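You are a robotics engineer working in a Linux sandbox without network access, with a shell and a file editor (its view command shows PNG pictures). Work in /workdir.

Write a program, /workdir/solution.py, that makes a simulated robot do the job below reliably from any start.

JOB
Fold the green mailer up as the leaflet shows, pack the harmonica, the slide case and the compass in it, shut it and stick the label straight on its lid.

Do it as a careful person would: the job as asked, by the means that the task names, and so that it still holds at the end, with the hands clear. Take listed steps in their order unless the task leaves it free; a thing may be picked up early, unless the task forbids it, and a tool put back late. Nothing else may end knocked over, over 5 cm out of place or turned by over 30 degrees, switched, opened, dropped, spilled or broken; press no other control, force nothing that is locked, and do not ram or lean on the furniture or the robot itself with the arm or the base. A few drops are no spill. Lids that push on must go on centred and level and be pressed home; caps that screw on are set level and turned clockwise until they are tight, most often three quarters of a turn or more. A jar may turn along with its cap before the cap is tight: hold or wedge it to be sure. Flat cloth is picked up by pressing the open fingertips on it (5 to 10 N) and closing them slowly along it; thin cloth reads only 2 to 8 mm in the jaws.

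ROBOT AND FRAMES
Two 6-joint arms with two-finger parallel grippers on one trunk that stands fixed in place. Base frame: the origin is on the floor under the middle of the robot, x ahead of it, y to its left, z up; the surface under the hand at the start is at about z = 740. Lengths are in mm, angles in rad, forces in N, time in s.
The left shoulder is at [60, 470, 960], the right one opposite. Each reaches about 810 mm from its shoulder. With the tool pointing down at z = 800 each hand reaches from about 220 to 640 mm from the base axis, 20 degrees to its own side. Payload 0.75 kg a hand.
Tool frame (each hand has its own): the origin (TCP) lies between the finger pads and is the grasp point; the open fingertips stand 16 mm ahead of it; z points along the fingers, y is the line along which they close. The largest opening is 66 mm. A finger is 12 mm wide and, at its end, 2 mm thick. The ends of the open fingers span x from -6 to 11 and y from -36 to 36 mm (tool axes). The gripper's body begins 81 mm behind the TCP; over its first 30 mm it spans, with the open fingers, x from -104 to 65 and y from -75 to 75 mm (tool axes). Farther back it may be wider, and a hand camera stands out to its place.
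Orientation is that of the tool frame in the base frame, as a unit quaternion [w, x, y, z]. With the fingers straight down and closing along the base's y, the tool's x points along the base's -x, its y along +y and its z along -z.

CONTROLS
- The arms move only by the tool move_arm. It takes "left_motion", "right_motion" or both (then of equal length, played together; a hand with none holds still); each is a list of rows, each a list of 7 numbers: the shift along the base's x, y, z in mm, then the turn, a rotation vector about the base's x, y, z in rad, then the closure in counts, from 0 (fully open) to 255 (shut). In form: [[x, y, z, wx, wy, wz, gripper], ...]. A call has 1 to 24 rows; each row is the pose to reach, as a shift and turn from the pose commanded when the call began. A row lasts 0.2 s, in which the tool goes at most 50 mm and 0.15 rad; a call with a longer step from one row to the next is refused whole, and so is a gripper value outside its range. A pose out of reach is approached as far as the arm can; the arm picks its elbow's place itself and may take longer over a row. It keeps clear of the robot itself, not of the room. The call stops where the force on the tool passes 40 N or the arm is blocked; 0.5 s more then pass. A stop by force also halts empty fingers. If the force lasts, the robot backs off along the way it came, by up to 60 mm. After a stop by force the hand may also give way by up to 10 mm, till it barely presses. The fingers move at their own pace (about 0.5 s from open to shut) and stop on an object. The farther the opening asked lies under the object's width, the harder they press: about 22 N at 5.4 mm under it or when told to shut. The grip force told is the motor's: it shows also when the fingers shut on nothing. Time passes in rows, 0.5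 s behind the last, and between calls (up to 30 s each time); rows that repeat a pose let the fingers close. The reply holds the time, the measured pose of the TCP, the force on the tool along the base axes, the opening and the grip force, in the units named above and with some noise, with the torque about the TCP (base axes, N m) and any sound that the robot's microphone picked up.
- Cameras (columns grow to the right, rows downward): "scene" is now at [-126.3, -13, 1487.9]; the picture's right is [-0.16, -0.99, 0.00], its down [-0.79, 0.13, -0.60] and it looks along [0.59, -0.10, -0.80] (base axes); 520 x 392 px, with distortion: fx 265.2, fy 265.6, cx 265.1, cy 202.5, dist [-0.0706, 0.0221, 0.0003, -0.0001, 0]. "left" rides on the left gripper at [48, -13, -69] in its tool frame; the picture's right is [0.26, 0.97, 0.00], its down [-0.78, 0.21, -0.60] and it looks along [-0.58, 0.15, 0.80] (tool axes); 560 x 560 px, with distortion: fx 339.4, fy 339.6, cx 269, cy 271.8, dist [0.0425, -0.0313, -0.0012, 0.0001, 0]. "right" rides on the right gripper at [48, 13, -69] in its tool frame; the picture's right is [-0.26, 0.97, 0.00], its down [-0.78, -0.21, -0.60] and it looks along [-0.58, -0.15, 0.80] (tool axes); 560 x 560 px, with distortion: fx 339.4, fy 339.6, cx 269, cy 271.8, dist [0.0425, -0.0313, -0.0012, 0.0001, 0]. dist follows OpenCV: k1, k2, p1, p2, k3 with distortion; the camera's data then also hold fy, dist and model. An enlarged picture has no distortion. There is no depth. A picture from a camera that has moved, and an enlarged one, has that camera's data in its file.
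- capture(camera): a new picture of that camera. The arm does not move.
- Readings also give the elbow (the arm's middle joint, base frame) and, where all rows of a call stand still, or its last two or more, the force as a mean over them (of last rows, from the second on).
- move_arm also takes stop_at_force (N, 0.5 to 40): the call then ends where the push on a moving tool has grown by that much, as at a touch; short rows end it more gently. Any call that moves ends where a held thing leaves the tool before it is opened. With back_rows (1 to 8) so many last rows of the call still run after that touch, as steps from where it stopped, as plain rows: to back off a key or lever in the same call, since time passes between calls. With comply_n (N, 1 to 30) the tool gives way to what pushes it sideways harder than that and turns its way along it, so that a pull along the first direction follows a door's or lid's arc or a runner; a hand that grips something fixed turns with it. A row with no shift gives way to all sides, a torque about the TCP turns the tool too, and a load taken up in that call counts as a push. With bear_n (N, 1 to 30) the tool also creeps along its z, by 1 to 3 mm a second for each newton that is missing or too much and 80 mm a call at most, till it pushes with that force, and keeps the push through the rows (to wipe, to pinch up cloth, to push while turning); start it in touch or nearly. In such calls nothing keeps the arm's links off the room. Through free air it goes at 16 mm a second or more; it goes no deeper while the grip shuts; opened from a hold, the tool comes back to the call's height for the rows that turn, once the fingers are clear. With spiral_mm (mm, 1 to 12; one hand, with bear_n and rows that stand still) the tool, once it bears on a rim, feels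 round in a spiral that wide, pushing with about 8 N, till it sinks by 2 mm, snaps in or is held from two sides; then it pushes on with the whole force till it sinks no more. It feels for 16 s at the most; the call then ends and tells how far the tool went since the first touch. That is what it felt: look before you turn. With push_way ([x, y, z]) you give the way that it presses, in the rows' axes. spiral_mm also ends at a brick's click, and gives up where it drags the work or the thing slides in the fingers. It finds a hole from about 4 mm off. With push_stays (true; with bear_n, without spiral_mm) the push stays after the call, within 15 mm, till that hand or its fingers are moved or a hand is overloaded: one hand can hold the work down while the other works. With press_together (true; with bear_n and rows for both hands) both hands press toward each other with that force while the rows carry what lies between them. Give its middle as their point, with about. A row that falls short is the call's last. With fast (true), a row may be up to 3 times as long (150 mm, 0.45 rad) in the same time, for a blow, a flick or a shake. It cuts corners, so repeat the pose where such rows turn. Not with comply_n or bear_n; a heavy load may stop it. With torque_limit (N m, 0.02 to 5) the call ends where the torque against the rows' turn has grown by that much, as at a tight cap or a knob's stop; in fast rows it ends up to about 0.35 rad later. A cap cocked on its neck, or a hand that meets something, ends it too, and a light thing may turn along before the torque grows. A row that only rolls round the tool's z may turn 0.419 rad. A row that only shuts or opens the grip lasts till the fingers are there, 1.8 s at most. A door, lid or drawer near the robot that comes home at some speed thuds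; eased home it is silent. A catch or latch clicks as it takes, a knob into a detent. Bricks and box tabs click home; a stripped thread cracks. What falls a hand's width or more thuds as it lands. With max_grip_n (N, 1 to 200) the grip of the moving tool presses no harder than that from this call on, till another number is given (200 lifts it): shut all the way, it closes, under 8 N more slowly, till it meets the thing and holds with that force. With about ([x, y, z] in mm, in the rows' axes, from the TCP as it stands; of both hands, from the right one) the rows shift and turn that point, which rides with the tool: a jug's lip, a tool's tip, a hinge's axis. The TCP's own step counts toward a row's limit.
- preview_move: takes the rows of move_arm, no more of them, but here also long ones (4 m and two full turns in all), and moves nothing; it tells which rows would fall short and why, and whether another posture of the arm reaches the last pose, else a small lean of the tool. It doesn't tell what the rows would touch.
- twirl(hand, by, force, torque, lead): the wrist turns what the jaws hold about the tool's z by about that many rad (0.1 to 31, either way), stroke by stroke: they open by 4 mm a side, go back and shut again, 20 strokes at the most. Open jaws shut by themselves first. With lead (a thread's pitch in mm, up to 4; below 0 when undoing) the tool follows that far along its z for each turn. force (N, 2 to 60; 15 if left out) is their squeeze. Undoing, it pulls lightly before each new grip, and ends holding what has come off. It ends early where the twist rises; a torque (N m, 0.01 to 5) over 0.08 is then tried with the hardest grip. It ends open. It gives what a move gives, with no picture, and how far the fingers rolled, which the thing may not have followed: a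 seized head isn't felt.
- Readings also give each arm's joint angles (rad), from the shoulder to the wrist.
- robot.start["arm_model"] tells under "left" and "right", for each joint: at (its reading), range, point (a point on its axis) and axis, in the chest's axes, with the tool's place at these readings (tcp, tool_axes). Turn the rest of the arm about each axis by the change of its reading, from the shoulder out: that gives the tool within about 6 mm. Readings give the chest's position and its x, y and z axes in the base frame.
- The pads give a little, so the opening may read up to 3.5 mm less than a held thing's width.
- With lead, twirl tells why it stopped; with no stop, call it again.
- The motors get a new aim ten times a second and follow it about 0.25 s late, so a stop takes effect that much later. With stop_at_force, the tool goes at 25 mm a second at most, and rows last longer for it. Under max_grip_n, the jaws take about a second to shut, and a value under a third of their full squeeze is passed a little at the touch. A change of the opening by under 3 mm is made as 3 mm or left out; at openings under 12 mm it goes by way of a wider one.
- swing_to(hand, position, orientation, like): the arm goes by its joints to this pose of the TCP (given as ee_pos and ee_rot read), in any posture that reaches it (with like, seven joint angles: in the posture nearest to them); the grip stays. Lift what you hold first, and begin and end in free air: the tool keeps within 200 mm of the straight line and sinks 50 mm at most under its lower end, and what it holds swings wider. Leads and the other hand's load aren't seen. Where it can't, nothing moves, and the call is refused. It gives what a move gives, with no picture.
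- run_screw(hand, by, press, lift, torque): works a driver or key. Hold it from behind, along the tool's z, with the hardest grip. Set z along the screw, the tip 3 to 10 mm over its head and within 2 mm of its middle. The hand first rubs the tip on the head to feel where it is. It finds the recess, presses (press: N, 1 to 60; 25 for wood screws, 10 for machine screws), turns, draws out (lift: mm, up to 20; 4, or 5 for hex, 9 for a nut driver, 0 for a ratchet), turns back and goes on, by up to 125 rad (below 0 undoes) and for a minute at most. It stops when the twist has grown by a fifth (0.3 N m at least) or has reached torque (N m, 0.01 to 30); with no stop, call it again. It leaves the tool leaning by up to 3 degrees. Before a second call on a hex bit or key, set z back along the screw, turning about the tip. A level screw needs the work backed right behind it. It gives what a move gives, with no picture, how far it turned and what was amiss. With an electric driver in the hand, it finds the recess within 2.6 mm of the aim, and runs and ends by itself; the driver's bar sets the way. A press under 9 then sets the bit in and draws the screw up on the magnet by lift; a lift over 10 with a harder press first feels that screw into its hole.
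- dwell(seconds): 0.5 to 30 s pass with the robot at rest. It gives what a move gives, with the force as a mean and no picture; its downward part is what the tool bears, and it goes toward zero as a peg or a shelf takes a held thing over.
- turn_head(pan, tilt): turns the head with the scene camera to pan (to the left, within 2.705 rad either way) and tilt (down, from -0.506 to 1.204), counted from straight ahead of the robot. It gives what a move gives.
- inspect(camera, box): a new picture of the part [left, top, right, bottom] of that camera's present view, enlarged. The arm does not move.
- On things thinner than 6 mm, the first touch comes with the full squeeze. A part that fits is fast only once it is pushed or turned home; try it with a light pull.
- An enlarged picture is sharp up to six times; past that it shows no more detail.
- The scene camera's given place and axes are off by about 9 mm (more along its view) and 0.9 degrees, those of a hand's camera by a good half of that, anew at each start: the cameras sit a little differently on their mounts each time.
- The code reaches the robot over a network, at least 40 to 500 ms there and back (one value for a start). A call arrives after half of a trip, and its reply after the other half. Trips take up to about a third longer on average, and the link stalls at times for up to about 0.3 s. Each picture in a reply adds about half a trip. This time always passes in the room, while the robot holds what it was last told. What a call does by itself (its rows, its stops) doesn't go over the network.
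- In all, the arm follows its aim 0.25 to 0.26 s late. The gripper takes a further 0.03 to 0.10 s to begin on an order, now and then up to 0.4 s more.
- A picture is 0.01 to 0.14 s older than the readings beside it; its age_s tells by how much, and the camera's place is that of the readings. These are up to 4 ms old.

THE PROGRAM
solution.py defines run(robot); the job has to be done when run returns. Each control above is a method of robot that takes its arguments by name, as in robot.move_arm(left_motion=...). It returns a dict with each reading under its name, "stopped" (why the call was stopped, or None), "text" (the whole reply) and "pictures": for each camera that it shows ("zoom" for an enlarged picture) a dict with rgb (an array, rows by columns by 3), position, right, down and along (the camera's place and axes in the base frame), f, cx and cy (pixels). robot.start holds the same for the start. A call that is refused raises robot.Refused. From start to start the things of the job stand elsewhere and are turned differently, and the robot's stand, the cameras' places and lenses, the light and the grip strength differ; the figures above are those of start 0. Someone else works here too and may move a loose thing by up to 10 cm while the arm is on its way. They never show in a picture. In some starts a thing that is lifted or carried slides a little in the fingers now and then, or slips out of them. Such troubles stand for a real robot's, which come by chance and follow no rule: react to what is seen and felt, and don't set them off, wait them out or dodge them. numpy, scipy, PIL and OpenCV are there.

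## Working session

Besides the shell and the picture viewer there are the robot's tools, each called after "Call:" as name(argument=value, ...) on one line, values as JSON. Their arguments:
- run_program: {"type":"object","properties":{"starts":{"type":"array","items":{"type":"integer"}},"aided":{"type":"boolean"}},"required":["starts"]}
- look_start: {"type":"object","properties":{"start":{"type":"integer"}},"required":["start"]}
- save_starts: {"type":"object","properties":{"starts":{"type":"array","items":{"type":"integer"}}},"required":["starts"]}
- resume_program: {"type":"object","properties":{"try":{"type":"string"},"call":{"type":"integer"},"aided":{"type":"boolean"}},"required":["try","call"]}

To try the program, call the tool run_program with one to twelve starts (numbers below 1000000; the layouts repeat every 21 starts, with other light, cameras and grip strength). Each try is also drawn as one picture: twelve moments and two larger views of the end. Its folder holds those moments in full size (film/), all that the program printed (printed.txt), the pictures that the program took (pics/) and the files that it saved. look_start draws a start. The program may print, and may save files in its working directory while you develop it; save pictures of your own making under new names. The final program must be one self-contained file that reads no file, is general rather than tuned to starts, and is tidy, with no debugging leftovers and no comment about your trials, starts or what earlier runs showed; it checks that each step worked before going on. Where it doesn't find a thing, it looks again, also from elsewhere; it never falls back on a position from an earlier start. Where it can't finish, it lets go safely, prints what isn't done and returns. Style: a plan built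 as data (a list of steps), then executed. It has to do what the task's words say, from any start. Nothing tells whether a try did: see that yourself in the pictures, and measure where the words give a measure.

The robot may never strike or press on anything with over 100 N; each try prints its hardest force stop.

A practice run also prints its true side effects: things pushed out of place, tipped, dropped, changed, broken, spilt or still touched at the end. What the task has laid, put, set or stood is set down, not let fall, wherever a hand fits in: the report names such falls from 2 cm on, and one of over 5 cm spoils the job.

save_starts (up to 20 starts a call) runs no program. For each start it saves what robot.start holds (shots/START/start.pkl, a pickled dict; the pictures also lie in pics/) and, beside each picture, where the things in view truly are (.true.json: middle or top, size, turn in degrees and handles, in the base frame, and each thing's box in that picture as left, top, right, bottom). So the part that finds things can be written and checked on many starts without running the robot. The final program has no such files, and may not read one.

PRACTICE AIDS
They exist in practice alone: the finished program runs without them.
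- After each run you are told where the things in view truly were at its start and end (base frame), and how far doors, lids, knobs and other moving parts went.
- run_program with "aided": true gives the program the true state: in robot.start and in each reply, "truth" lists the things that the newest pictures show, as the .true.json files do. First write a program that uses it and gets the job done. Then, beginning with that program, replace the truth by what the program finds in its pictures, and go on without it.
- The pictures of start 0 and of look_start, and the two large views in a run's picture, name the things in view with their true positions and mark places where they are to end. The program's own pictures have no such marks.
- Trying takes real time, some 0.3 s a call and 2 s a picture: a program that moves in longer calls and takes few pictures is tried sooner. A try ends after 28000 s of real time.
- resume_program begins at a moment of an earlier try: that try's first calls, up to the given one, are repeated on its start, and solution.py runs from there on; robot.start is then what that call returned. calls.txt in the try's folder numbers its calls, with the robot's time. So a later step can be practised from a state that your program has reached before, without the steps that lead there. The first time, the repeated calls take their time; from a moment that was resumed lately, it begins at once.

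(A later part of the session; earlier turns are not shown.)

```bash
cd /workdir; cat src/75_packing.py src/80_lid.py src/85_label.py src/90_plan.py; cat dev/harness.py dev/ed.py dev/gap.py dev/tr.sh dev/logs.py
```

```text
# ---------------------------------------------------------------- step: pack an item

Place = namedtuple("Place", "tip picked laid turns")
ALONG, CROSSWISE = leaning(0, 0, 0), rot_x(10) @ sideways(0, True)
PLACES = {
    "harmonica": Place((0, 33, 16), ALONG, rot_x(30) @ ALONG, (0, 180)),
    "slide case": Place((-32, -16, 10), CROSSWISE, CROSSWISE, range(0, 360, 90)),
    "compass": Place((35, -16, 10), CROSSWISE, CROSSWISE, range(0, 360, 30)),
}
OVER_MAILER = Aim(np.array([0, -25, 130.0]), rot_x(15) @ sideways(0, True), OPEN)
GRASP_HEIGHT, GENTLE_GRIP, CLOSE_FIT = 6.0, 13, .42


def best_grasp(job, name, block):
    """The grasp in the item's own frame that leaves the joints and the fingers the most room."""
    others = cKDTree(np.vstack([card_points(job.pose, job.state),
                                *[thing.points() for n, thing in job.things.items() if n not in (name, "board")]]))
    balls = hand_balls(OPEN)

    def merit(grasp):
        aim = grasp.based(block.pose, RIGHT)
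        room = (free_room(others, aim.tip + (balls[:, :3] - TIP) @ aim.axes.T) - balls[:, 3]).min()
        return min(freedom(RIGHT, [aim, aim.shifted(100 * UP)]), 20 + 2 * room)

    return max((Aim(np.array([0, 0, block.base + GRASP_HEIGHT]), rot_z(turn) @ PLACES[name].picked, OPEN)
                for turn in PLACES[name].turns), key=merit)


def holds(job, name):
    return abs(job.rig.arms[RIGHT].width - ITEMS[name].size[1]) < 6


def pick(job, name):
    """Take an item, after a last look at it from close by."""
    block = job.locate_item(name)
    grasp = best_grasp(job, name, block)
    job.travel(RIGHT, grasp.shifted(90 * UP), pose=block.pose)
    job.move(RIGHT, grasp.shifted(70 * UP), grasp.shifted(26 * UP), pose=block.pose, step=20)
    seen = find_item(job.hand_picture(RIGHT), name, around(block.pose, 80), CLOSE_FIT)
    print(name, block, seen)
    demand(seen and np.linalg.norm(seen.pose[:2] - block.pose[:2]) < 12, f"the {name} was moved")
    symmetry = np.radians(PLACES[name].turns[1])
    turned = 0 if ITEMS[name].round else (seen.pose[2] - block.pose[2] + symmetry / 2) % symmetry - symmetry / 2
    pose = np.r_[seen.pose[:2], block.pose[2] + turned]
    job.move(RIGHT, grasp.shifted(18 * UP), grasp, pose=pose, step=6)
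    job.move(RIGHT, grasp.opened(0), pose=pose, hold=3, max_grip_n=GENTLE_GRIP)
    demand(holds(job, name), f"the {name} is not between the fingers")
    del job.things[name]
    job.load[RIGHT], job.taken_from = [(x, 0, 13, 30) for x in (-30, 0, 30)], job.rig.arms[RIGHT].aim
    job.move(RIGHT, grasp.opened(0).shifted(110 * UP), pose=pose, step=20)


def release(job, opening, way):
    """Open the right hand and take it away, along its fingers."""
    arm = job.rig.arms[RIGHT]
    job.rig.move({RIGHT: [arm.aim.opened(opening)]}, hold=2, max_grip_n=200)
    job.load[RIGHT], job.taken_from = (), None
    job.rig.move({RIGHT: [arm.aim.backed(way)]}, step=20)


def offset_in_hand(job, name):
    """How far the held item has slid from between the fingertips, in the mailer's axes."""
    view, hand = job.hand_picture(RIGHT), job.rig.arms[RIGHT].true_aim()
    rot = PLACES[name].picked @ hand.axes.T
    view = placed(view, rot @ (view["position"] - hand.tip) + (TABLE + GRASP_HEIGHT) * UP, rot @ camera_axes(view))
    fit, x, y, _ = match_item(view, ITEMS[name], around((0, 0), 80), 0, [0], 1)
    print('in hand', fit, x, y)
    return np.array([x, y, 0]) * (fit > CLOSE_FIT and np.hypot(x, y) > 5)


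def lies_in_mailer(job, name):
    job.travel(RIGHT, OVER_MAILER)
    job.move(RIGHT, OVER_MAILER)
    seen = find_item(job.hand_picture(RIGHT), name, around(job.pose, 100), CLOSE_FIT)
    print(name, seen and to_local(job.pose, [*seen.pose[:2], 0]), seen)
    return seen and (abs(to_local(job.pose, [*seen.pose[:2], 0])[:2]) < (85, 52)).all()


def pack(job, name):
    if name not in job.things and lies_in_mailer(job, name):
        return
    laid = Aim(np.array(PLACES[name].tip, float), PLACES[name].laid, 0)
    make_room(job, (RIGHT, [laid, laid.backed(125)]), *lid_work())
    pick(job, name)
    job.hover({RIGHT: laid.backed(125)})
    demand(holds(job, name), f"the {name} slipped out")
    laid = laid.shifted(-offset_in_hand(job, name))
    job.move(RIGHT, laid.backed(90), laid.backed(15), step=15)
    job.rig.settle(RIGHT)
    job.move(RIGHT, laid, step=5)
    release(job, ITEMS[name].size[1] + 8, 110)
    job.covered = lattice((-65, 65), (-30, 48), (20,))
    demand(lies_in_mailer(job, name), f"the {name} is not in the mailer")

# ---------------------------------------------------------------- steps: the tuck flap and the lid

UPRIGHT = {"back": 90}


def round_flap(angle, width, down=0, out=14):
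    """The jaws round the tuck flap of the upright lid."""
    rot, shift = fold_frames({**UPRIGHT, "flap": angle})["flap"]
    return Aim(rot @ [0, 224.5 + out, CARD / 2] + shift, rot @ rot_x(-90) @ ALONG, width, -down * UP)


def over_corner(lid, flap, down, back=22, gap=0, tilt=None, width=None):
    """One fingertip on the lid, back mm from the flap's crease. Unless the hand's tilt and
    opening are given, the other one is on the flap and holds it at its angle."""
    folds = {**UPRIGHT, "lid": lid, "flap": flap}
    on_lid = on_panel(folds, "lid", 0, 224.5 - back, -CARD / 2 - gap)
    if tilt is None:
        span = on_lid - on_panel(folds, "flap", 0, 224.5 + 34, -CARD / 2)
        tilt, width = np.degrees(np.arctan2(span[2], span[1])), np.linalg.norm(span)
    return by_finger(on_lid, rot_x(tilt) @ ALONG, width, rot_x(tilt) @ DEEP, -down * UP)


ABOVE_LID = over_corner(0, 60, 0, -45, 3, 0, 38)
TUCKING = [over_corner(lid, 118, np.interp(lid, (13, 50), (9, 5))) for lid in (13, 20, 28, 36, 44, 52, 60, 68)]
CLOSING = [over_corner(71, 105, 4, tilt=35, width=55), over_corner(74, 100, 4, tilt=10, width=OPEN),
           over_corner(90, 90, 4, tilt=10, width=OPEN), over_corner(90, 90, 12, tilt=10, width=OPEN)]


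def lid_work():
    return [(RIGHT, [round_flap(0, 40, out=70), *[round_flap(a, 0) for a in (0, 50, 102)]]),
            (RIGHT, [ABOVE_LID, *TUCKING[::3], *CLOSING[:3]])]


def fold_flap(job):
    make_room(job, *lid_work())
    job.hover({RIGHT: round_flap(0, 40, out=85)})
    job.move(RIGHT, round_flap(0, 40, out=70), round_flap(0, 40), step=15)
    job.rig.settle(RIGHT)
    job.move(RIGHT, round_flap(0, 0), hold=4, max_grip_n=22)
    demand(1 < job.rig.arms[RIGHT].width < 7, "the flap is not between the fingers")
    job.move(RIGHT, *[round_flap(a, 0, 6) for a in np.linspace(0, 102, 10)], step=6, turn=.06)
    job.rig.wait(16)
    job.move(RIGHT, *[round_flap(a, 0, 4) for a in np.linspace(102, 70, 5)], round_flap(68, 0), step=6, turn=.08)
    job.move(RIGHT, round_flap(68, 24), hold=1, max_grip_n=200)
    job.move(RIGHT, round_flap(68, 24, out=75), step=20)
    job.state["flap"] = 58
    job.park()
    job.look("flap", lid=5)
    demand(job.state["flap"] > 40, "the flap springs back too far")


def shut_lid(job):
    """Grip lid and flap over their corner, which holds the flap in, and bring both down into the mailer."""
    make_room(job, *lid_work())
    job.hover({RIGHT: ABOVE_LID.shifted(35 * UP)})
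    job.move(RIGHT, ABOVE_LID.shifted(20 * UP), ABOVE_LID, step=15)
    job.rig.settle(RIGHT)
    job.move(RIGHT, over_corner(2, 60, 2, -20, 3, 0, 38), over_corner(5, 60, 5, 0, 3, 0, 42),
             over_corner(10, 60, 8, 20, 2, 0, 42), step=6); peek(job, 'down')
    job.move(RIGHT, TUCKING[0], step=3); peek(job, 'grip')
    job.move(RIGHT, *TUCKING[1:5], step=6, turn=.06); peek(job, '44')
    job.move(RIGHT, *TUCKING[5:], step=6, turn=.06); peek(job, '68')
    job.move(RIGHT, *CLOSING, step=4); peek(job, 'shut')
    job.rig.wait(15)
    job.move(RIGHT, job.here(RIGHT).pushing((0, 0, 0)).shifted(70 * UP), step=10)
    job.state.update(lid=90, flap=90)
    job.park()
    job.look("lid")
    demand(job.state["lid"] > 85, "the lid does not stay shut")
    job.covered = lattice((-33, 33), (-44, 44), (LID_TOP,))


# ---------------------------------------------------------------- steps: the label

LID_TOP = 58.5
Hold = namedtuple("Hold", "aside free swivel")  # where, how far from its end and how slantwise the label is held
MEANT_HOLD = Hold(0, 65.5, 78)
SHOWING, SHOWING_HEIGHT = np.array([330, 0, SQUARE]), 240


def at_label(y, z, width, pitch=58, hold=MEANT_HOLD):
    """The jaws one above the other, pointing along the label, with the lower fingertip at (y, z)."""
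    axes = rot_x(-pitch) @ tool_axes([*cos_sin(hold.swivel), 0], -UP)
    return by_finger(np.array([hold.aside, y, z]), axes, width, -UP)


def laying(hold, slope, lift=0, width=0, back=0):
    """The held end of the label while its far end lies on the lid."""
    cos, sin = cos_sin(slope)
    length = hold.free - np.interp(slope, (9, 34), (1.5, 0))
    return at_label(LABEL_SIZE[1] / 2 - length * cos - back, LID_TOP + length * sin + lift, width, 42, hold)


def dab(y, tilt=42):
    """The shut fingertips come down on the label's middle line and press."""
    touch = Aim(np.array([0, y, LID_TOP + 3]), leaning(0, tilt, 0), 0)
    return [touch.shifted(11 * UP), touch, touch.pushing(-6 * UP)]


def label_seen(job, place, height):
    corners = around(place, 80)
    return find_label(job.zoom_on(corners, height), corners, height)


def take_label(job):
    """Pinch the end that hangs over the feeder, while lifting it."""
    label = job.locate_label()
    job.travel(LEFT, at_label(-55, 150, 50), pose=label)
    job.move(LEFT, at_label(-55, 120, 50), at_label(-52, 62, 50), pose=label, step=20)
    job.rig.settle(LEFT); print(label, find_label(job.hand_picture(LEFT), around(label, 80)), job.robot.T.get('label'))
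    job.move(LEFT, at_label(-32, 62, 50), at_label(-30, 71, 50), at_label(-27, 78, 46), pose=label, step=4)
    job.move(LEFT, at_label(-27, 82, 20), at_label(-28, 88, 0), pose=label, step=3, hold=4, max_grip_n=20)
    job.move(LEFT, at_label(-32, 105, 0), at_label(-32, 160, 0), pose=label, step=6)


def measure_hold(job):
    """Show the held label to the scene camera."""
    job.load[LEFT] = [(0, 0, 50, 40)]
    job.travel(LEFT, at_label(-28, SHOWING_HEIGHT, 0, 0), pose=SHOWING)
    hand = job.rig.arms[LEFT].true_aim()
    label = label_seen(job, SHOWING, hand.tip[2] - TABLE)
    print(label, job.robot.T.get('label'))
    if label is None:
        job.load[LEFT] = ()
        raise Failed("the label is not between the fingers")
    hand = hand.seen_from(label, LEFT)
    return Hold(hand.tip[0], LABEL_SIZE[1] / 2 - hand.tip[1], np.degrees(np.arctan2(*hand.axes[1::-1, 2])))


def lay_label(job):
    """Set the label's far end on the lid, lower the rest, and let go while the other hand holds it down."""
    make_room(job, (LEFT, [laying(MEANT_HOLD, 42, 70), laying(MEANT_HOLD, 9, 0, 14, 30)]), (RIGHT, dab(32) + dab(-33)))
    if label_seen(job, job.pose, LID_TOP) is not None:
        return
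    if not job.load[LEFT]:
        take_label(job)
    hold = measure_hold(job); print(hold)
    job.hover({LEFT: laying(hold, 42, 70)})
    job.move(LEFT, laying(hold, 42, 12), step=12)
    job.rig.settle(LEFT)
    job.load[LEFT] = ()
    job.move(LEFT, laying(hold, 42, -2), *[laying(hold, slope) for slope in (34, 26, 18, 9)], step=4)
    job.travel(RIGHT, dab(40)[0].shifted(35 * UP).backed(50))
    job.move(RIGHT, *dab(32), dab(32)[0], *dab(16), step=6, hold=2)
    job.move(LEFT, laying(hold, 9, 0, 14), hold=2, max_grip_n=200)
    job.move(LEFT, laying(hold, 9, 0, 14, 10), laying(hold, 9, 0, 14, 30), step=3)
    job.move(LEFT, laying(hold, 9, 60, 14, 50), step=15)
    job.park(LEFT)
    lift_off(job, RIGHT, approach=70 * UP)
    job.park()
    job.look()
    demand(label_seen(job, job.pose, LID_TOP) is not None, "the label does not lie on the lid")


def press_label(job):
    """Press the label on from its far end to its near one, and see that it lies straight."""
    job.park()
    job.look()
    label = label_seen(job, job.pose, LID_TOP)
    demand(label is not None, "the label does not lie on the lid")
    job.travel(RIGHT, dab(33)[0].shifted(50 * UP), pose=label)
    for y in np.linspace(33, -33, 8):
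        job.move(RIGHT, *dab(y, 20), pose=label, step=6, hold=2)
        job.move(RIGHT, dab(y, 20)[0], pose=label)
    lift_off(job, RIGHT, approach=60 * UP)
    job.park()
    job.look()
    label = label_seen(job, job.pose, LID_TOP)
    print(label, job.pose, job.robot.T.get('label'))
    demand(label is not None and abs(label[2] - job.pose[2]) < np.radians(8), "the label is not straight")
    demand(job.state["lid"] > 85, "the lid has come open")

# ---------------------------------------------------------------- the plan

def let_go(job):
    """Put back what is carried, ease both hands, open what they grip, draw them back and park them."""
    if job.taken_from and job.rig.arms[RIGHT].width > 8:
        job.go(RIGHT, job.taken_from.shifted(110 * UP))
        job.rig.move({RIGHT: [job.taken_from.shifted(15 * UP), job.taken_from.shifted(1 * UP)]}, step=10)
        release(job, OPEN, 60)
    job.load[RIGHT], job.taken_from = (), None
    for side, arm in sorted(job.rig.arms.items(), key=lambda item: -item[1].aim.tip[2]):
        eased = arm.aim.pushing((0, 0, 0))
        if eased.tip[2] < TABLE + 200:
            if arm.squeeze > 4 and not job.load[side]:
                eased = eased.opened(min(OPEN, arm.width + 20))
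            job.rig.move({side: [eased]}, hold=2, max_grip_n=200)
            job.rig.move({side: [arm.aim.backed(40), arm.aim.backed(70).shifted(40 * UP)]}, step=15)
    job.park()


Step = namedtuple("Step", "aim action arguments", defaults=((),))
PLAN = [
    Step("find the things and calibrate", survey),
    Step("square the blank", square_blank),
    Step("raise the front wall", raise_front),
    Step("raise the back wall", raise_back),
    Step("fold the right ears in", fold_ears, (RIGHT,)),
    Step("fold the left ears in", fold_ears, (LEFT,)),
    Step("crease the right side", crease_side, (RIGHT,)),
    Step("lock the right side", lock_side, (RIGHT,)),
    Step("crease the left side", crease_side, (LEFT,)),
    Step("lock the left side", lock_side, (LEFT,)),
    Step("fold the right wing", fold_wing, (RIGHT,)),
    Step("fold the left wing", fold_wing, (LEFT,)),
    *[Step(f"pack the {name}", pack, (name,)) for name in ITEMS],
    Step("fold the tuck flap", fold_flap),
    Step("shut the lid", shut_lid),
    Step("lay the label on the lid", lay_label),
    Step("press the label on", press_label),
]
TRIES = 3


def carry_out(job, step):
    for _ in range(TRIES):
        try:
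            step.action(job, *step.arguments)
            return True
        except (Failed, job.robot.Refused) as trouble:
            print(f"Trouble while trying to {step.aim}: {trouble}")
        try:
            let_go(job)
        except (Failed, job.robot.Refused) as trouble:
            print(f"Trouble while letting go: {trouble}")
    return False


def run(robot):
    job = Job(robot)
    for number, step in enumerate(PLAN):
        if not carry_out(job, step):
            print("Not done:", "; ".join(step.aim for step in PLAN[number:]))
            return
    print("The mailer is folded, packed, shut and labelled.")
"""logging proxy, truth comparison and snapshots round the program in src/"""
import sys,pickle,re,copy,traceback,time; sys.path.insert(0,'/workdir/dev')
import numpy as np, build
P=build.module(write=False)
np.set_printoptions(precision=1,suppress=True,linewidth=200)
NAMES={'front wall':'front','back wall':'back','lid':'lid','tuck flap':'flap'}
for h in ('left','right'):
    NAMES.update({h+' front ear':h+' front ear',h+' back ear':h+' back ear',h+' outer wall':h+' outer',h+' lid wing':h+' wing',h+' wall top':h+' rim',h+' inner wall':h+' inner'})
def ab(k): return {'front':'F','back':'B','lid':'L','flap':'T'}.get(k) or (k[0]+'t' if k.endswith('rim') else ''.join(w[0] for w in k.split()))
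class Proxy:
    def __init__(s,robot,n=0):
        s.r=robot; s.start=robot.start; s.Refused=robot.Refused; s.n=n; s.log=[]; s.T={}; s.job=None; s.last=dict(robot.start); s.out=open('trace.txt','w'); s.pics=0; s.truth(robot.start)
    def truth(s,r):
        for t in r.get('truth') or []: s.T[t['name'].replace('green mailer ','')]={**t,'n':s.n}
    def trace(s,*a): print(s.n,*a,file=s.out,flush=True)
    def __getattr__(s,name):
        def call(**kw):
            fr=[f for f in traceback.extract_stack() if f.filename=='prog' or f.filename.endswith('solution.py')]
            where='>'.join('%s:%d'%(f.name,f.lineno) for f in fr if f.name not in('run','send','play','move','together','push','set_order','swing','go','travel','call','<module>','attempt','carry_out'))
            r=getattr(s.r,name)(**kw); s.n+=1; s.truth(r); s.last.update(r); J=s.job
            e=dict(n=s.n,name=name,where=where,time=r.get('time'),text=r['text'],T=copy.deepcopy(s.T) if r.get('truth') else None,pictures={k:{a:b for a,b in v.items() if a!='rgb'} for k,v in r.get('pictures',{}).items()},kw={k:v for k,v in kw.items() if 'motion' not in k})
            if J is not None:
                e.update(state=dict(J.state),scene_error=J.scene_error,errors={k:a.errors for k,a in J.rig.arms.items()},joints={k:np.delete(s.last[h+'_joint angles'],2) for k,h in P.HAND.items()},things=dict((k,tuple(v)) for k,v in J.things.items()),leaflet=J.leaflet[:,0].min(initial=999),shift=getattr(J,'shift',None))
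            s.log.append(e)
            extra=' | '.join(l for l in r['text'].split('\n') if l.startswith(('stopped','heard')) or 'out of reach' in l).replace('; the commanded pose is now the measured one','')
            if name in('move_arm','dwell') and J is not None:
                t=''
                for k,h in P.HAND.items():
                    if name=='dwell' or h+'_motion' in kw:
                        a=copy.copy(J.rig.arms[k]); a.read(r); Rb=P.frame(J.pose)[0]; tip=a.true_aim().tip
                        t+=' |%s %s e%s f%s w%.0f/%.0f'%(h[0],P.to_local(J.pose,tip).round().astype(int),(Rb.T@(tip-a.aim.tip)).round(1),(Rb.T@r[h+'_ft_force']).round().astype(int),r[h+'_width'],r[h+'_grasp_force'])
                s.trace('%.0f'%r['time'],where,t,extra)
            elif name!='swing_to' or extra: s.trace(name,where,extra)
            if extra and 'left the tool' not in extra and 'click' not in extra: print(s.n,where,extra[:150])
            return r
        return call
    def true_state(s):
        o={NAMES[k]:t['now'] for k,t in s.T.items() if k in NAMES and t['n']==s.n and 'now' in t}
        t=s.T.get('green mailer')
        if t: o.update(x=t['centre'][0],y=t['centre'][1],yaw=t['yaw'],tilt=t['tilt'])
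        return o
    def compare(s,state):
        o=s.true_state(); sh=getattr(s.job,'shift',np.zeros(3))
        t='%.0f,%.0f,%.1f'%tuple(state[k] for k in P.POSE)
        if 'x' not in o: return t+' '+' '.join('%s=%.0f'%(ab(k),state[k]) for k in P.FOLDS if abs(state[k])>3)
        t+=' d%s%s '%((np.array([state[k]-o[k] for k in P.POSE])-sh),' TILT%d'%o['tilt'] if o['tilt'] else '')
        for k in P.FOLDS:
            w='%d+%d'%(o.get(k[:-4]+'rim',-1),o.get(k[:-4]+'inner',-1)) if 'roll' in k else '%d'%o[k] if k in o else '?'
            if abs(state[k])>3 or w not in('?','0','-1','1','0+0','-1+-1','2','-2'): t+='%s=%.0f/%s '%(ab(k),state[k],w)
        return t
def start(robot,resume=None):
    """returns the job; resume=(run folder, call)"""
    px=Proxy(robot,resume[1] if resume else 0)
    if resume:
        job=P.Job.__new__(P.Job); job.__dict__.update(pickle.load(open('/workdir/runs/%s/snap_%d.pkl'%resume,'rb'))); job.robot=job.rig.robot=px; job.__dict__.setdefault('taken_from',None); job.__dict__.setdefault('covered',P.NO_POINTS)
        for h in P.HAND.values():
            if h+'_width' not in px.last: px.last.update(job.last)
    else: job=P.Job(px)
    px.job=job; return job
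def snap(job,tag=''):
    px=job.robot; job.robot=job.rig.robot=None; job.last={k:v for k,v in px.last.items() if k not in('pictures','arm_model')}
    pickle.dump(dict(job.__dict__),open('snap_%d.pkl'%px.n,'wb')); job.robot=job.rig.robot=px; px.trace('SNAP',tag)
def finish(job): pickle.dump(job.robot.log,open('log.pkl','wb'))
_look=P.Job.look
def look(job,*a,**k):
    _look(job,*a,**k); job.robot.trace('LOOK',job.robot.compare(job.state))
P.Job.look=look
def peek(job,tag=''):
    job.zoom(P.card_points(job.pose,job.state),70); o=job.robot.true_state()
    t=' '.join('%s=%d'%(ab(k) if k not in('x','y','yaw','tilt') else k,v) for k,v in o.items() if abs(v)>=2); job.robot.trace('PEEK',tag,t); return t
P.peek=peek
def true_pose(job):
    import blank
    T={k:v for k,v in job.robot.T.items() if v['n']==job.robot.n}; T['green mailer']=job.robot.T['green mailer']; p=blank.truepose(T); return np.array([p[0],p[1],np.degrees(p[2])])
def main(robot,resume=None,first=0,last=99,tries=None,before=None):
    job=start(robot,resume); px=job.robot
    if tries: P.TRIES=tries
    try:
        if before: before(job)
        for i,step in enumerate(P.PLAN):
            if not first<=i<=last: continue
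            snap(job,'%d %s'%(i,step.aim)); n=px.n; ok=P.carry_out(job,step)
            if i==0 and ok:
                job.look()
                if px.T: job.shift=np.array([job.state[k] for k in P.POSE])-true_pose(job)
            line=[l for l in open('trace.txt') if ' LOOK ' in l][-1].split('LOOK')[1].strip()
            px.trace('END',i,step.aim,ok,line)
            if not ok: print('FAILED',i,step.aim,'@%d'%n,line); break
        else: print('ok to',min(last,len(P.PLAN)-1),'@%d'%px.n,line)
        snap(job,'end')
    finally: finish(job)
def sub(p,*pairs):
    p='/workdir/src/'+p+'.py' if '/' not in p else p
    s=open(p).read()
    for a,b in zip(pairs[::2],pairs[1::2]):
        assert s.count(a)==1,(p,a,s.count(a)); s=s.replace(a,b)
    open(p,'w').write(s)
def swap(p,a,b,new):
    """replace from marker a up to (not including) marker b; b=None: to the end"""
    p='/workdir/src/'+p+'.py' if '/' not in p else p
    s=open(p).read(); i=s.index(a); j=s.index(b,i+1) if b else len(s)
    open(p,'w').write(s[:i]+new+s[j:])
import sys; sys.path.insert(0,'/workdir/dev')
import numpy as np, build, model as M
P=build.module(); np.set_printoptions(precision=1,suppress=True,linewidth=200)
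def parts(side,aim,box=M.BOX):
    aim=aim.mirrored(side); return M.hand(P.HAND[side],aim.tip,aim.axes,aim.width or 0,box)[0]
def gap(aims,folds=None,box=M.BOX,skip=(),n=3):
    ps={s:parts(s,a,box) for s,a in aims.items()}; out={}
    for s in ps: out.update(M.gaps(ps[s],(ps[-s] if s==1 and -s in ps else [])+(M.card(folds) if folds is not None else []),box,skip))
    return M.worst(out,n)+' free '+' '.join('%d'%max(P.freedom(s,[a.based(box,s)],b) for b in (False,True)) for s,a in aims.items())
#!/bin/bash
# tr.sh run from to : compact trace
awk -v a=$2 -v b=${3:-99999} '$1>=a && $1<=b' /workdir/runs/$1/trace.txt | grep -vE "^[0-9]+ (inspect|capture)" | sed -E 's/^([0-9]+) [0-9]+ ([a-z_]+:[0-9]+>)*/\1 /; s/>wait:[0-9]+//; s/\[ +/[/g; s/ +/ /g; s/\. / /g; s/\.\]/]/g' | cut -c1-190
import sys,glob,pickle,cv2,os; sys.path.insert(0,'/workdir/dev')
import numpy as np, build
P=build.module(); np.set_printoptions(precision=1,suppress=True,linewidth=200)
def pictures(run):
    """log entries that carry a picture taken on purpose, with rgb"""
    L=pickle.load(open('/workdir/runs/%s/log.pkl'%run,'rb')); F=sorted(glob.glob('/workdir/runs/%s/pics/*.png'%run)); out=[]
    E=[(e,k) for e in L for k in e['pictures']]
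    for (e,k),f in zip(E[::-1],F[::-1]):
        assert f.endswith(k+'.png'),(f,k)
        out.append({**e,'kind':k,'file':f,'view':{**e['pictures'][k],'rgb':cv2.imread(f)[...,::-1].copy()}})
    return out[::-1]
def fixed(e):
    c=e['kw']['camera']
    if c=='scene': return P.nudged(e['view'],e['scene_error'])
    s=-1 if c=='left' else 1
    return P.hand_view(s,e['joints'][s],e['view'],e['errors'][s])
```

```bash
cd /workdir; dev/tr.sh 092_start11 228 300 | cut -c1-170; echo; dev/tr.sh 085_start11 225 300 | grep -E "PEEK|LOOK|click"
```

```text
232 LOOK 389,5,-88.5 d[-0.3 0.1 -0.4] F=75/? B=62/? L=3/? lfe=90/91 lbe=91/? rfe=89/89 rbe=90/? rr=0/1+0 
232 END 5 fold the left ears in True 389,5,-88.5 d[-0.3 0.1 -0.4] F=75/? B=62/? L=3/? lfe=90/91 lbe=91/? rfe=89/89 rbe=90/? rr=0/1+0
232 SNAP 6 crease the right side
233 LOOK 389,5,-88.4 d[-0.4 0 -0.4] F=75/? B=62/? L=3/? lfe=90/91 lbe=91/? rfe=89/89 rbe=90/? rr=0/1+0 
237 LOOK 389,5,-88.5 d[-0.3 -0.1 -0.5] F=75/74 B=61/67 L=3/0 lfe=90/91 lbe=91/91 rfe=89/89 rbe=90/89 
238 press_on:1155 |l [-35 -3 11] e[-1.4 -0.6 -0.6] f[2 1 2] w0/19 
239 press_on:1156 |l [-35 -2 5] e[-1.4 -0.3 -0.2] f[4 5 25] w0/18 
240 LOOK 390,4,-88.4 d[0.3 0 -0.3] F=75/74 B=62/67 L=3/0 lfe=90/91 lbe=91/91 rfe=89/89 rbe=90/89 
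243 pry:1266 |r [197 0 15] e[0.9 0.2 2.9] f[-2 2 3] w66/0 
244 pry:1267 |r [197 -1 5] e[1.3 -0.7 -0.9] f[0 0 8] w66/0 
245 pry:1268 |r [186 -3 6] e[-1.7 -3.1 -0.5] f[13 -5 7] w66/0 
246 pry:1269 |r [172 -3 45] e[-2.7 -3 -0.7] f[5 0 -2] w66/0 
247 wait:379 |l [-37 -3 5] e[-1.7 -0.4 -0.2] f[3 3 25] w0/18 |r [170 -3 46] e[-4.8 -2.8 0.9] f[4 0 -1] w66/0 
248 pry:1271 |r [200 0 26] e[0.7 -0.1 -0.7] f[-3 6 -3] w66/0 
249 crease_side:1500 |r [209 -1 57] e[-1.8 -1.5 -1.9] f[-4 5 -3] w66/0 
250 LOOK 389,4,-88.4 d[-0 0.3 -0.4] F=76/74 B=62/67 L=3/? lfe=90/91 lbe=91/91 lr=0/0+-1 rfe=89/89 rbe=90/? rr=18/4+13 
251 crease_side:1503 |r [200 0 20] e[-0.4 -0.4 -2.1] f[-1 0 2] w66/0 
252 crease_side:1504 |r [179 -1 36] e[0.2 -1.1 -1 ] f[-4 5 -4] w66/0 
253 crease_side:1505 |r [129 0 106] e[-0.4 -0.3 1.7] f[2 0 -4] w66/0 
254 crease_side:1506 |r [77 -1 99] e[-1.3 -0.9 -0.3] f[4 -5 3] w66/0 
255 PEEK 90 F=74 lfe=91 rfe=89 B=67 ro=89 lbe=91 rt=7 ri=15 rbe=89 x=392 y=6 yaw=-88
256 crease_side:1507 |r [69 -3 96] e[-3 -3.1 -2.8] f[7 -4 5] w66/0 
257 PEEK c0 F=74 lfe=91 rfe=112 B=67 ro=95 lbe=91 rt=9 ri=15 rbe=104 x=392 y=6 yaw=-88
258 crease_side:1507 |r [64 -3 91] e[-3.4 -3.4 -0.9] f[5 -4 12] w55/0 
259 PEEK c1 F=71 lfe=91 rfe=142 B=66 ro=102 lbe=91 rt=13 ri=16 rbe=129 x=392 y=6 yaw=-88
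260 crease_side:1507 |r [75 -6 69] e[3.4 -6.3 -5.5] f[-1 -2 15] w28/0 
261 PEEK creased F=66 lfe=91 rfe=147 B=63 ro=106 lbe=91 rt=9 ri=18 rbe=142 x=392 y=6 yaw=-88
262 wait:379 |l [-37 -3 4] e[-1.8 -0.6 -0.3] f[2 3 25] w0/19 |r [80 -7 58] e[9.2 -6.9 -15.8] f[1 -1 9] w31/2 
263 crease_side:1509 |r [123 -1 90] e[2 -0.6 -2.6] f[-3 6 -4] w66/0 
264 crease_side:1510 |r [152 2 154] e[-1 1.5 -2.9] f[-4 6 -2] w66/0 
265 LOOK 390,4,-88.3 d[0.5 -0.6 -0.3] F=68/67 B=57/62 L=3/? lfe=90/91 lbe=91/91 lr=0/0+-1 rfe=89/89 rbe=90/? ro=58/? rr=23/5+13 
265 END 6 crease the right side True 390,4,-88.3 d[0.5 -0.6 -0.3] F=68/67 B=57/62 L=3/? lfe=90/91 lbe=91/91 lr=0/0+-1 rfe=89/89 rbe=90/? ro=58/? rr=23/5+13
265 SNAP 7 lock the right side
266 lift_off:1162 |l [-32 -3 114] e[2.2 -0.8 -0.6] f[0 0 -3] w0/18 
271 lock_side:1523 |l [-89 1 72] e[-0.6 0.8 0.5] f[-2 -5 4] w66/0 
272 lock_side:1524 |l [-87 0 65] e[1.2 0.2 5.4] f[2 0 18] w64/0 
273 lock_side:1525 |l [-85 0 57] e[2.7 0.4 6.3] f[-3 -6 16] w34/0 
274 PEEK on ears F=84 lfe=92 lbe=94 rt=5 ri=13 x=392 y=6 yaw=-88
279 lock_side:1533 |r [84 -1 64] e[2.2 -0.1 -1.7] f[7 -4 4] w66/0 
280 lock_side:1534 |r [77 0 38] e[1.4 1 -0.4] f[4 -4 4] w56/0 
281 PEEK level lfe=94 rfe=92 ro=90 lbe=96 rt=72 ri=39 rbe=95 x=392 y=6 yaw=-88
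282 lock_side:1535 |r [84 0 18] e[-1.1 2.9 3.3] f[6 -3 4] w30/1 
283 PEEK 32 lfe=95 rfe=89 ro=89 lbe=97 rt=72 ri=82 rbe=91 x=392 y=7 yaw=-88
284 lock_side:1536 |r [87 -2 16] e[-0.9 1.2 0.8] f[3 -3 1] w24/0 stopped in row 2 (right hand): the held thing left the tool
287 lock_side:1536 |l [-84 2 57] e[3.7 1.5 5.8] f[1 -2 13] w35/0 |r [87 -2 16] e[-0.9 0.8 0.9] f[-5 4 -3] w24/0 
288 PEEK 24 lfe=91 rfe=89 ro=88 lbe=91 rt=70 ri=92 rbe=89 x=392 y=8 yaw=-88
289 lock_side:1537 |r [92 -4 16] e[-2.1 -1.1 -0.3] f[-11 6 0] w9/25 
290 PEEK shut lfe=92 rfe=89 ro=90 lbe=92 rt=69 ri=110 rbe=89 x=391 y=9 yaw=-89
291 lock_side:1540 |r [92 -5 16] e[-3.3 -1.7 -0.9] f[-7 3 13] w9/25 
292 PEEK 5 lfe=92 rfe=89 ro=90 lbe=91 rt=69 ri=110 rbe=89 x=391 y=9 yaw=-89
293 lock_side:1540 |r [92 -5 15] e[-2.7 -1.7 -0.5] f[3 -4 10] w8/24 
294 PEEK -2 lfe=92 rfe=89 ro=90 lbe=91 rt=71 ri=108 rbe=89 x=391 y=9 yaw=-89
295 lock_side:1540 |r [93 -4 15] e[-2.3 -1.6 -0.7] f[7 -6 11] w10/25 
296 PEEK -8 lfe=92 rfe=90 ro=90 lbe=91 rt=73 ri=106 rbe=90 x=391 y=9 yaw=-89
297 lock_side:1540 |r [95 -4 14] e[0 -1.7 -1.3] f[13 -8 12] w15/25 
298 PEEK -14 lfe=92 rfe=90 ro=90 lbe=91 rt=75 ri=105 rbe=90 x=391 y=9 yaw=-89
299 lock_side:1542 |r [92 -4 14] e[-2.6 -0.9 -1.7] f[-9 4 0] w8/24 
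300 lock_side:1543 |r [93 -4 15] e[-1.8 -1.3 -0.8] f[-4 1 -3] w35/0 

226 LOOK 392,8,-88.8 d[0.1 0.1 0.2] F=75/? B=64/? lfe=90/90 lbe=92/? rfe=88/88 rbe=91/? rr=0/1+0 
232 LOOK 392,7,-88.8 d[0.7 0.1 0.3] F=75/74 B=64/66 lfe=90/89 lbe=92/91 rfe=88/88 rbe=91/89 
242 LOOK 391,9,-88.5 d[-0.1 -0.1 -0.4] F=75/74 B=64/66 lfe=90/89 lbe=92/91 lr=0/0+-1 rfe=88/88 rbe=91/? rr=20/14+4 
245 PEEK under ri=4 rt=16 lfe=89 rfe=88 lbe=91 B=66 F=74 rbe=89 ro=4 x=394 y=10 yaw=-88
247 PEEK 45 ri=12 rt=28 lfe=89 lbe=91 B=66 F=74 rbe=89 ro=41 x=394 y=10 yaw=-88
249 PEEK 90 ri=7 rt=22 lfe=89 rfe=99 lbe=91 B=66 F=74 rbe=97 ro=92 x=394 y=10 yaw=-88
251 PEEK creased ri=17 rt=56 lfe=89 rfe=115 lbe=91 B=67 F=72 rbe=115 ro=97 x=394 y=10 yaw=-88
255 LOOK 392,9,-88.4 d[0.4 -0.2 -0.4] F=75/71 B=64/65 lfe=90/89 lbe=92/91 lr=0/0+-1 rfe=88/88 rbe=91/? ro=55/? rr=45/31+11 
264 PEEK on ears ri=11 rt=31 lfe=91 lbe=89 B=87 x=394 y=9 yaw=-88
269 PEEK up ri=20 rt=54 lfe=92 rfe=90 lbe=91 rbe=90 ro=90 x=394 y=9 yaw=-88
271 PEEK level ri=24 rt=87 lfe=93 rfe=90 lbe=92 rbe=90 ro=90 x=394 y=9 yaw=-88
273 PEEK 32 ri=55 rt=98 lfe=97 rfe=89 lbe=96 rbe=89 ro=88 x=394 y=12 yaw=-89
278 PEEK 24 ri=70 rt=92 lfe=89 rfe=89 lbe=91 rbe=89 ro=88 x=394 y=12 yaw=-89
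280 PEEK shut ri=109 rt=70 lfe=90 rfe=89 lbe=92 rbe=89 ro=89 x=394 y=12 yaw=-89
282 PEEK down ri=108 rt=71 lfe=90 rfe=89 lbe=91 rbe=89 ro=89 x=394 y=12 yaw=-89
284 PEEK -2 ri=101 rt=79 lfe=90 rfe=89 lbe=91 rbe=89 ro=90 x=394 y=12 yaw=-89
285 lock_side:1509 |r [94 -2 17] e[-1.2 0.7 1.7] f[7 -5 12] w10/24 heard: click, click
286 PEEK -8 ri=100 rt=80 lfe=90 rfe=90 lbe=91 rbe=90 ro=90 x=394 y=12 yaw=-89
```

```bash
cd /workdir; dev/tr.sh 092_start3 130 175 | cut -c1-170; echo; dev/tr.sh 092_start7 128 175 | grep -E "raise_back|LOOK|^[0-9]+ [0-9]" | cut -c1-170 | head -40
```

```text
130 LOOK 371,-36,-87.6 d[-0.1 -0.3 0.1] F=83/? 
130 END 2 raise the front wall True 371,-36,-87.6 d[-0.1 -0.3 0.1] F=83/?
130 SNAP 3 raise the back wall
131 LOOK 371,-36,-87.6 d[-0.2 -0.2 0.1] F=83/? 
135 LOOK 371,-36,-87.6 d[-0.1 -0 0.1] F=83/82 lr=0/0+-1 rr=0/0+-1 
136 press_on:1155 |l [1 19 11] e[0.9 -1.1 -0.9] f[-6 -2 2] w0/18 
137 press_on:1156 |l [1 19 5] e[1 -0.8 -0.6] f[12 7 22] w0/18 
138 LOOK 371,-36,-87.6 d[-0.1 -0.1 0 ] F=83/82 lr=0/0+-1 rr=0/0+-1 
141 pry:1266 |r [124 82 11] e[0.5 -0.4 -0.7] f[-1 1 2] w66/0 
142 pry:1267 |r [125 80 3] e[1.2 -1.7 -3.3] f[-2 5 12] w66/0 
143 pry:1268 |r [114 78 3] e[-1.9 -4.5 -3.4] f[16 -7 3] w66/0 
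144 pry:1269 |r [88 78 48] e[-2.2 -4.1 -4.6] f[9 -7 4] w66/0 
145 wait:379 |l [-2 18 5] e[-2 -2 -0.8] f[3 1 23] w0/18 |r [86 78 49] e[-4 -4.3 -3.7] f[8 -4 7] w66/0 
146 pry:1271 |r [124 81 33] e[-0.2 -1.1 -0.8] f[-7 9 -3] w66/0 
147 raise_back:1372 |r [142 82 114] e[0.4 -0 -0.9] f[1 -1 -3] w66/0 
148 LOOK 370,-33,-86.7 d[-0.5 -0 -0.1] F=83/82 rbe=31/32 
152 raise_back:1376 |r [129 94 33] e[0.9 -0.5 -0.6] f[3 -6 4] w66/0 
153 raise_back:1378 |r [84 97 28] e[2.7 -0.9 -3.6] f[3 7 -6] w66/0 
154 raise_back:1380 |r [84 48 47] e[-6.1 -8.3 -1 ] f[0 3 2] w47/0 
155 wait:379 |l [1 19 5] e[-2.2 -2.1 -0.8] f[1 1 24] w0/18 |r [84 46 46] e[-5.8 -10 -2.2] f[0 1 2] w46/0 
156 raise_back:1383 |r [87 98 34] e[13.7 10.8 -1 ] f[14 -8 10] w44/2 
157 raise_back:1384 |r [81 47 43] e[-1.2 -4.1 -2.1] f[2 0 -4] w22/0 
158 raise_back:1386 |r [79 58 46] e[-3.1 -2.2 1.9] f[3 -9 6] w0/19 
159 let_go:1832 |r [76 54 47] e[-6.4 -6.5 2.6] f[1 -13 9] w18/0 
160 let_go:1833 |r [141 62 122] e[1.2 -1.4 -1.7] f[-3 6 -4] w20/0 
161 let_go:1832 |l [6 22 11] e[2.8 0.4 5.1] f[-2 -1 -2] w20/0 
162 let_go:1833 |l [-5 -12 106] e[-1 -1.2 -1.7] f[-3 -1 -4] w20/0 
170 LOOK 376,-26,-84.9 d[4.5 2.1 -1.2] TILT7 F=93/? B=93/? rbe=10/? 

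132 LOOK 391,-5,-90.1 d[0.1 -0.2 -0.1] F=17/? 
136 LOOK 391,-5,-90.1 d[0.1 0 -0.1] F=17/14 rr=0/0+-1 
139 LOOK 391,-5,-90.1 d[-0.5 -0.2 -0.1] F=17/14 rr=0/0+-1 
156 LOOK 391,-3,-90.2 d[-0.4 0 -0.1] F=85/? 
157 LOOK 391,-3,-90.1 d[-0.3 -0.1 -0.1] F=84/? 
162 LOOK 391,-3,-90.1 d[-0.2 -0.1 -0.1] F=84/? lr=0/0+-1 rr=0/0+-1 
165 LOOK 392,-3,-90.3 d[-0.3 -0.3 -0.3] F=84/? lr=0/0+-1 rr=0/0+-1 
172 LOOK 389,-10,-90.7 d[-0.2 -0.1 0.3] F=84/? 
```

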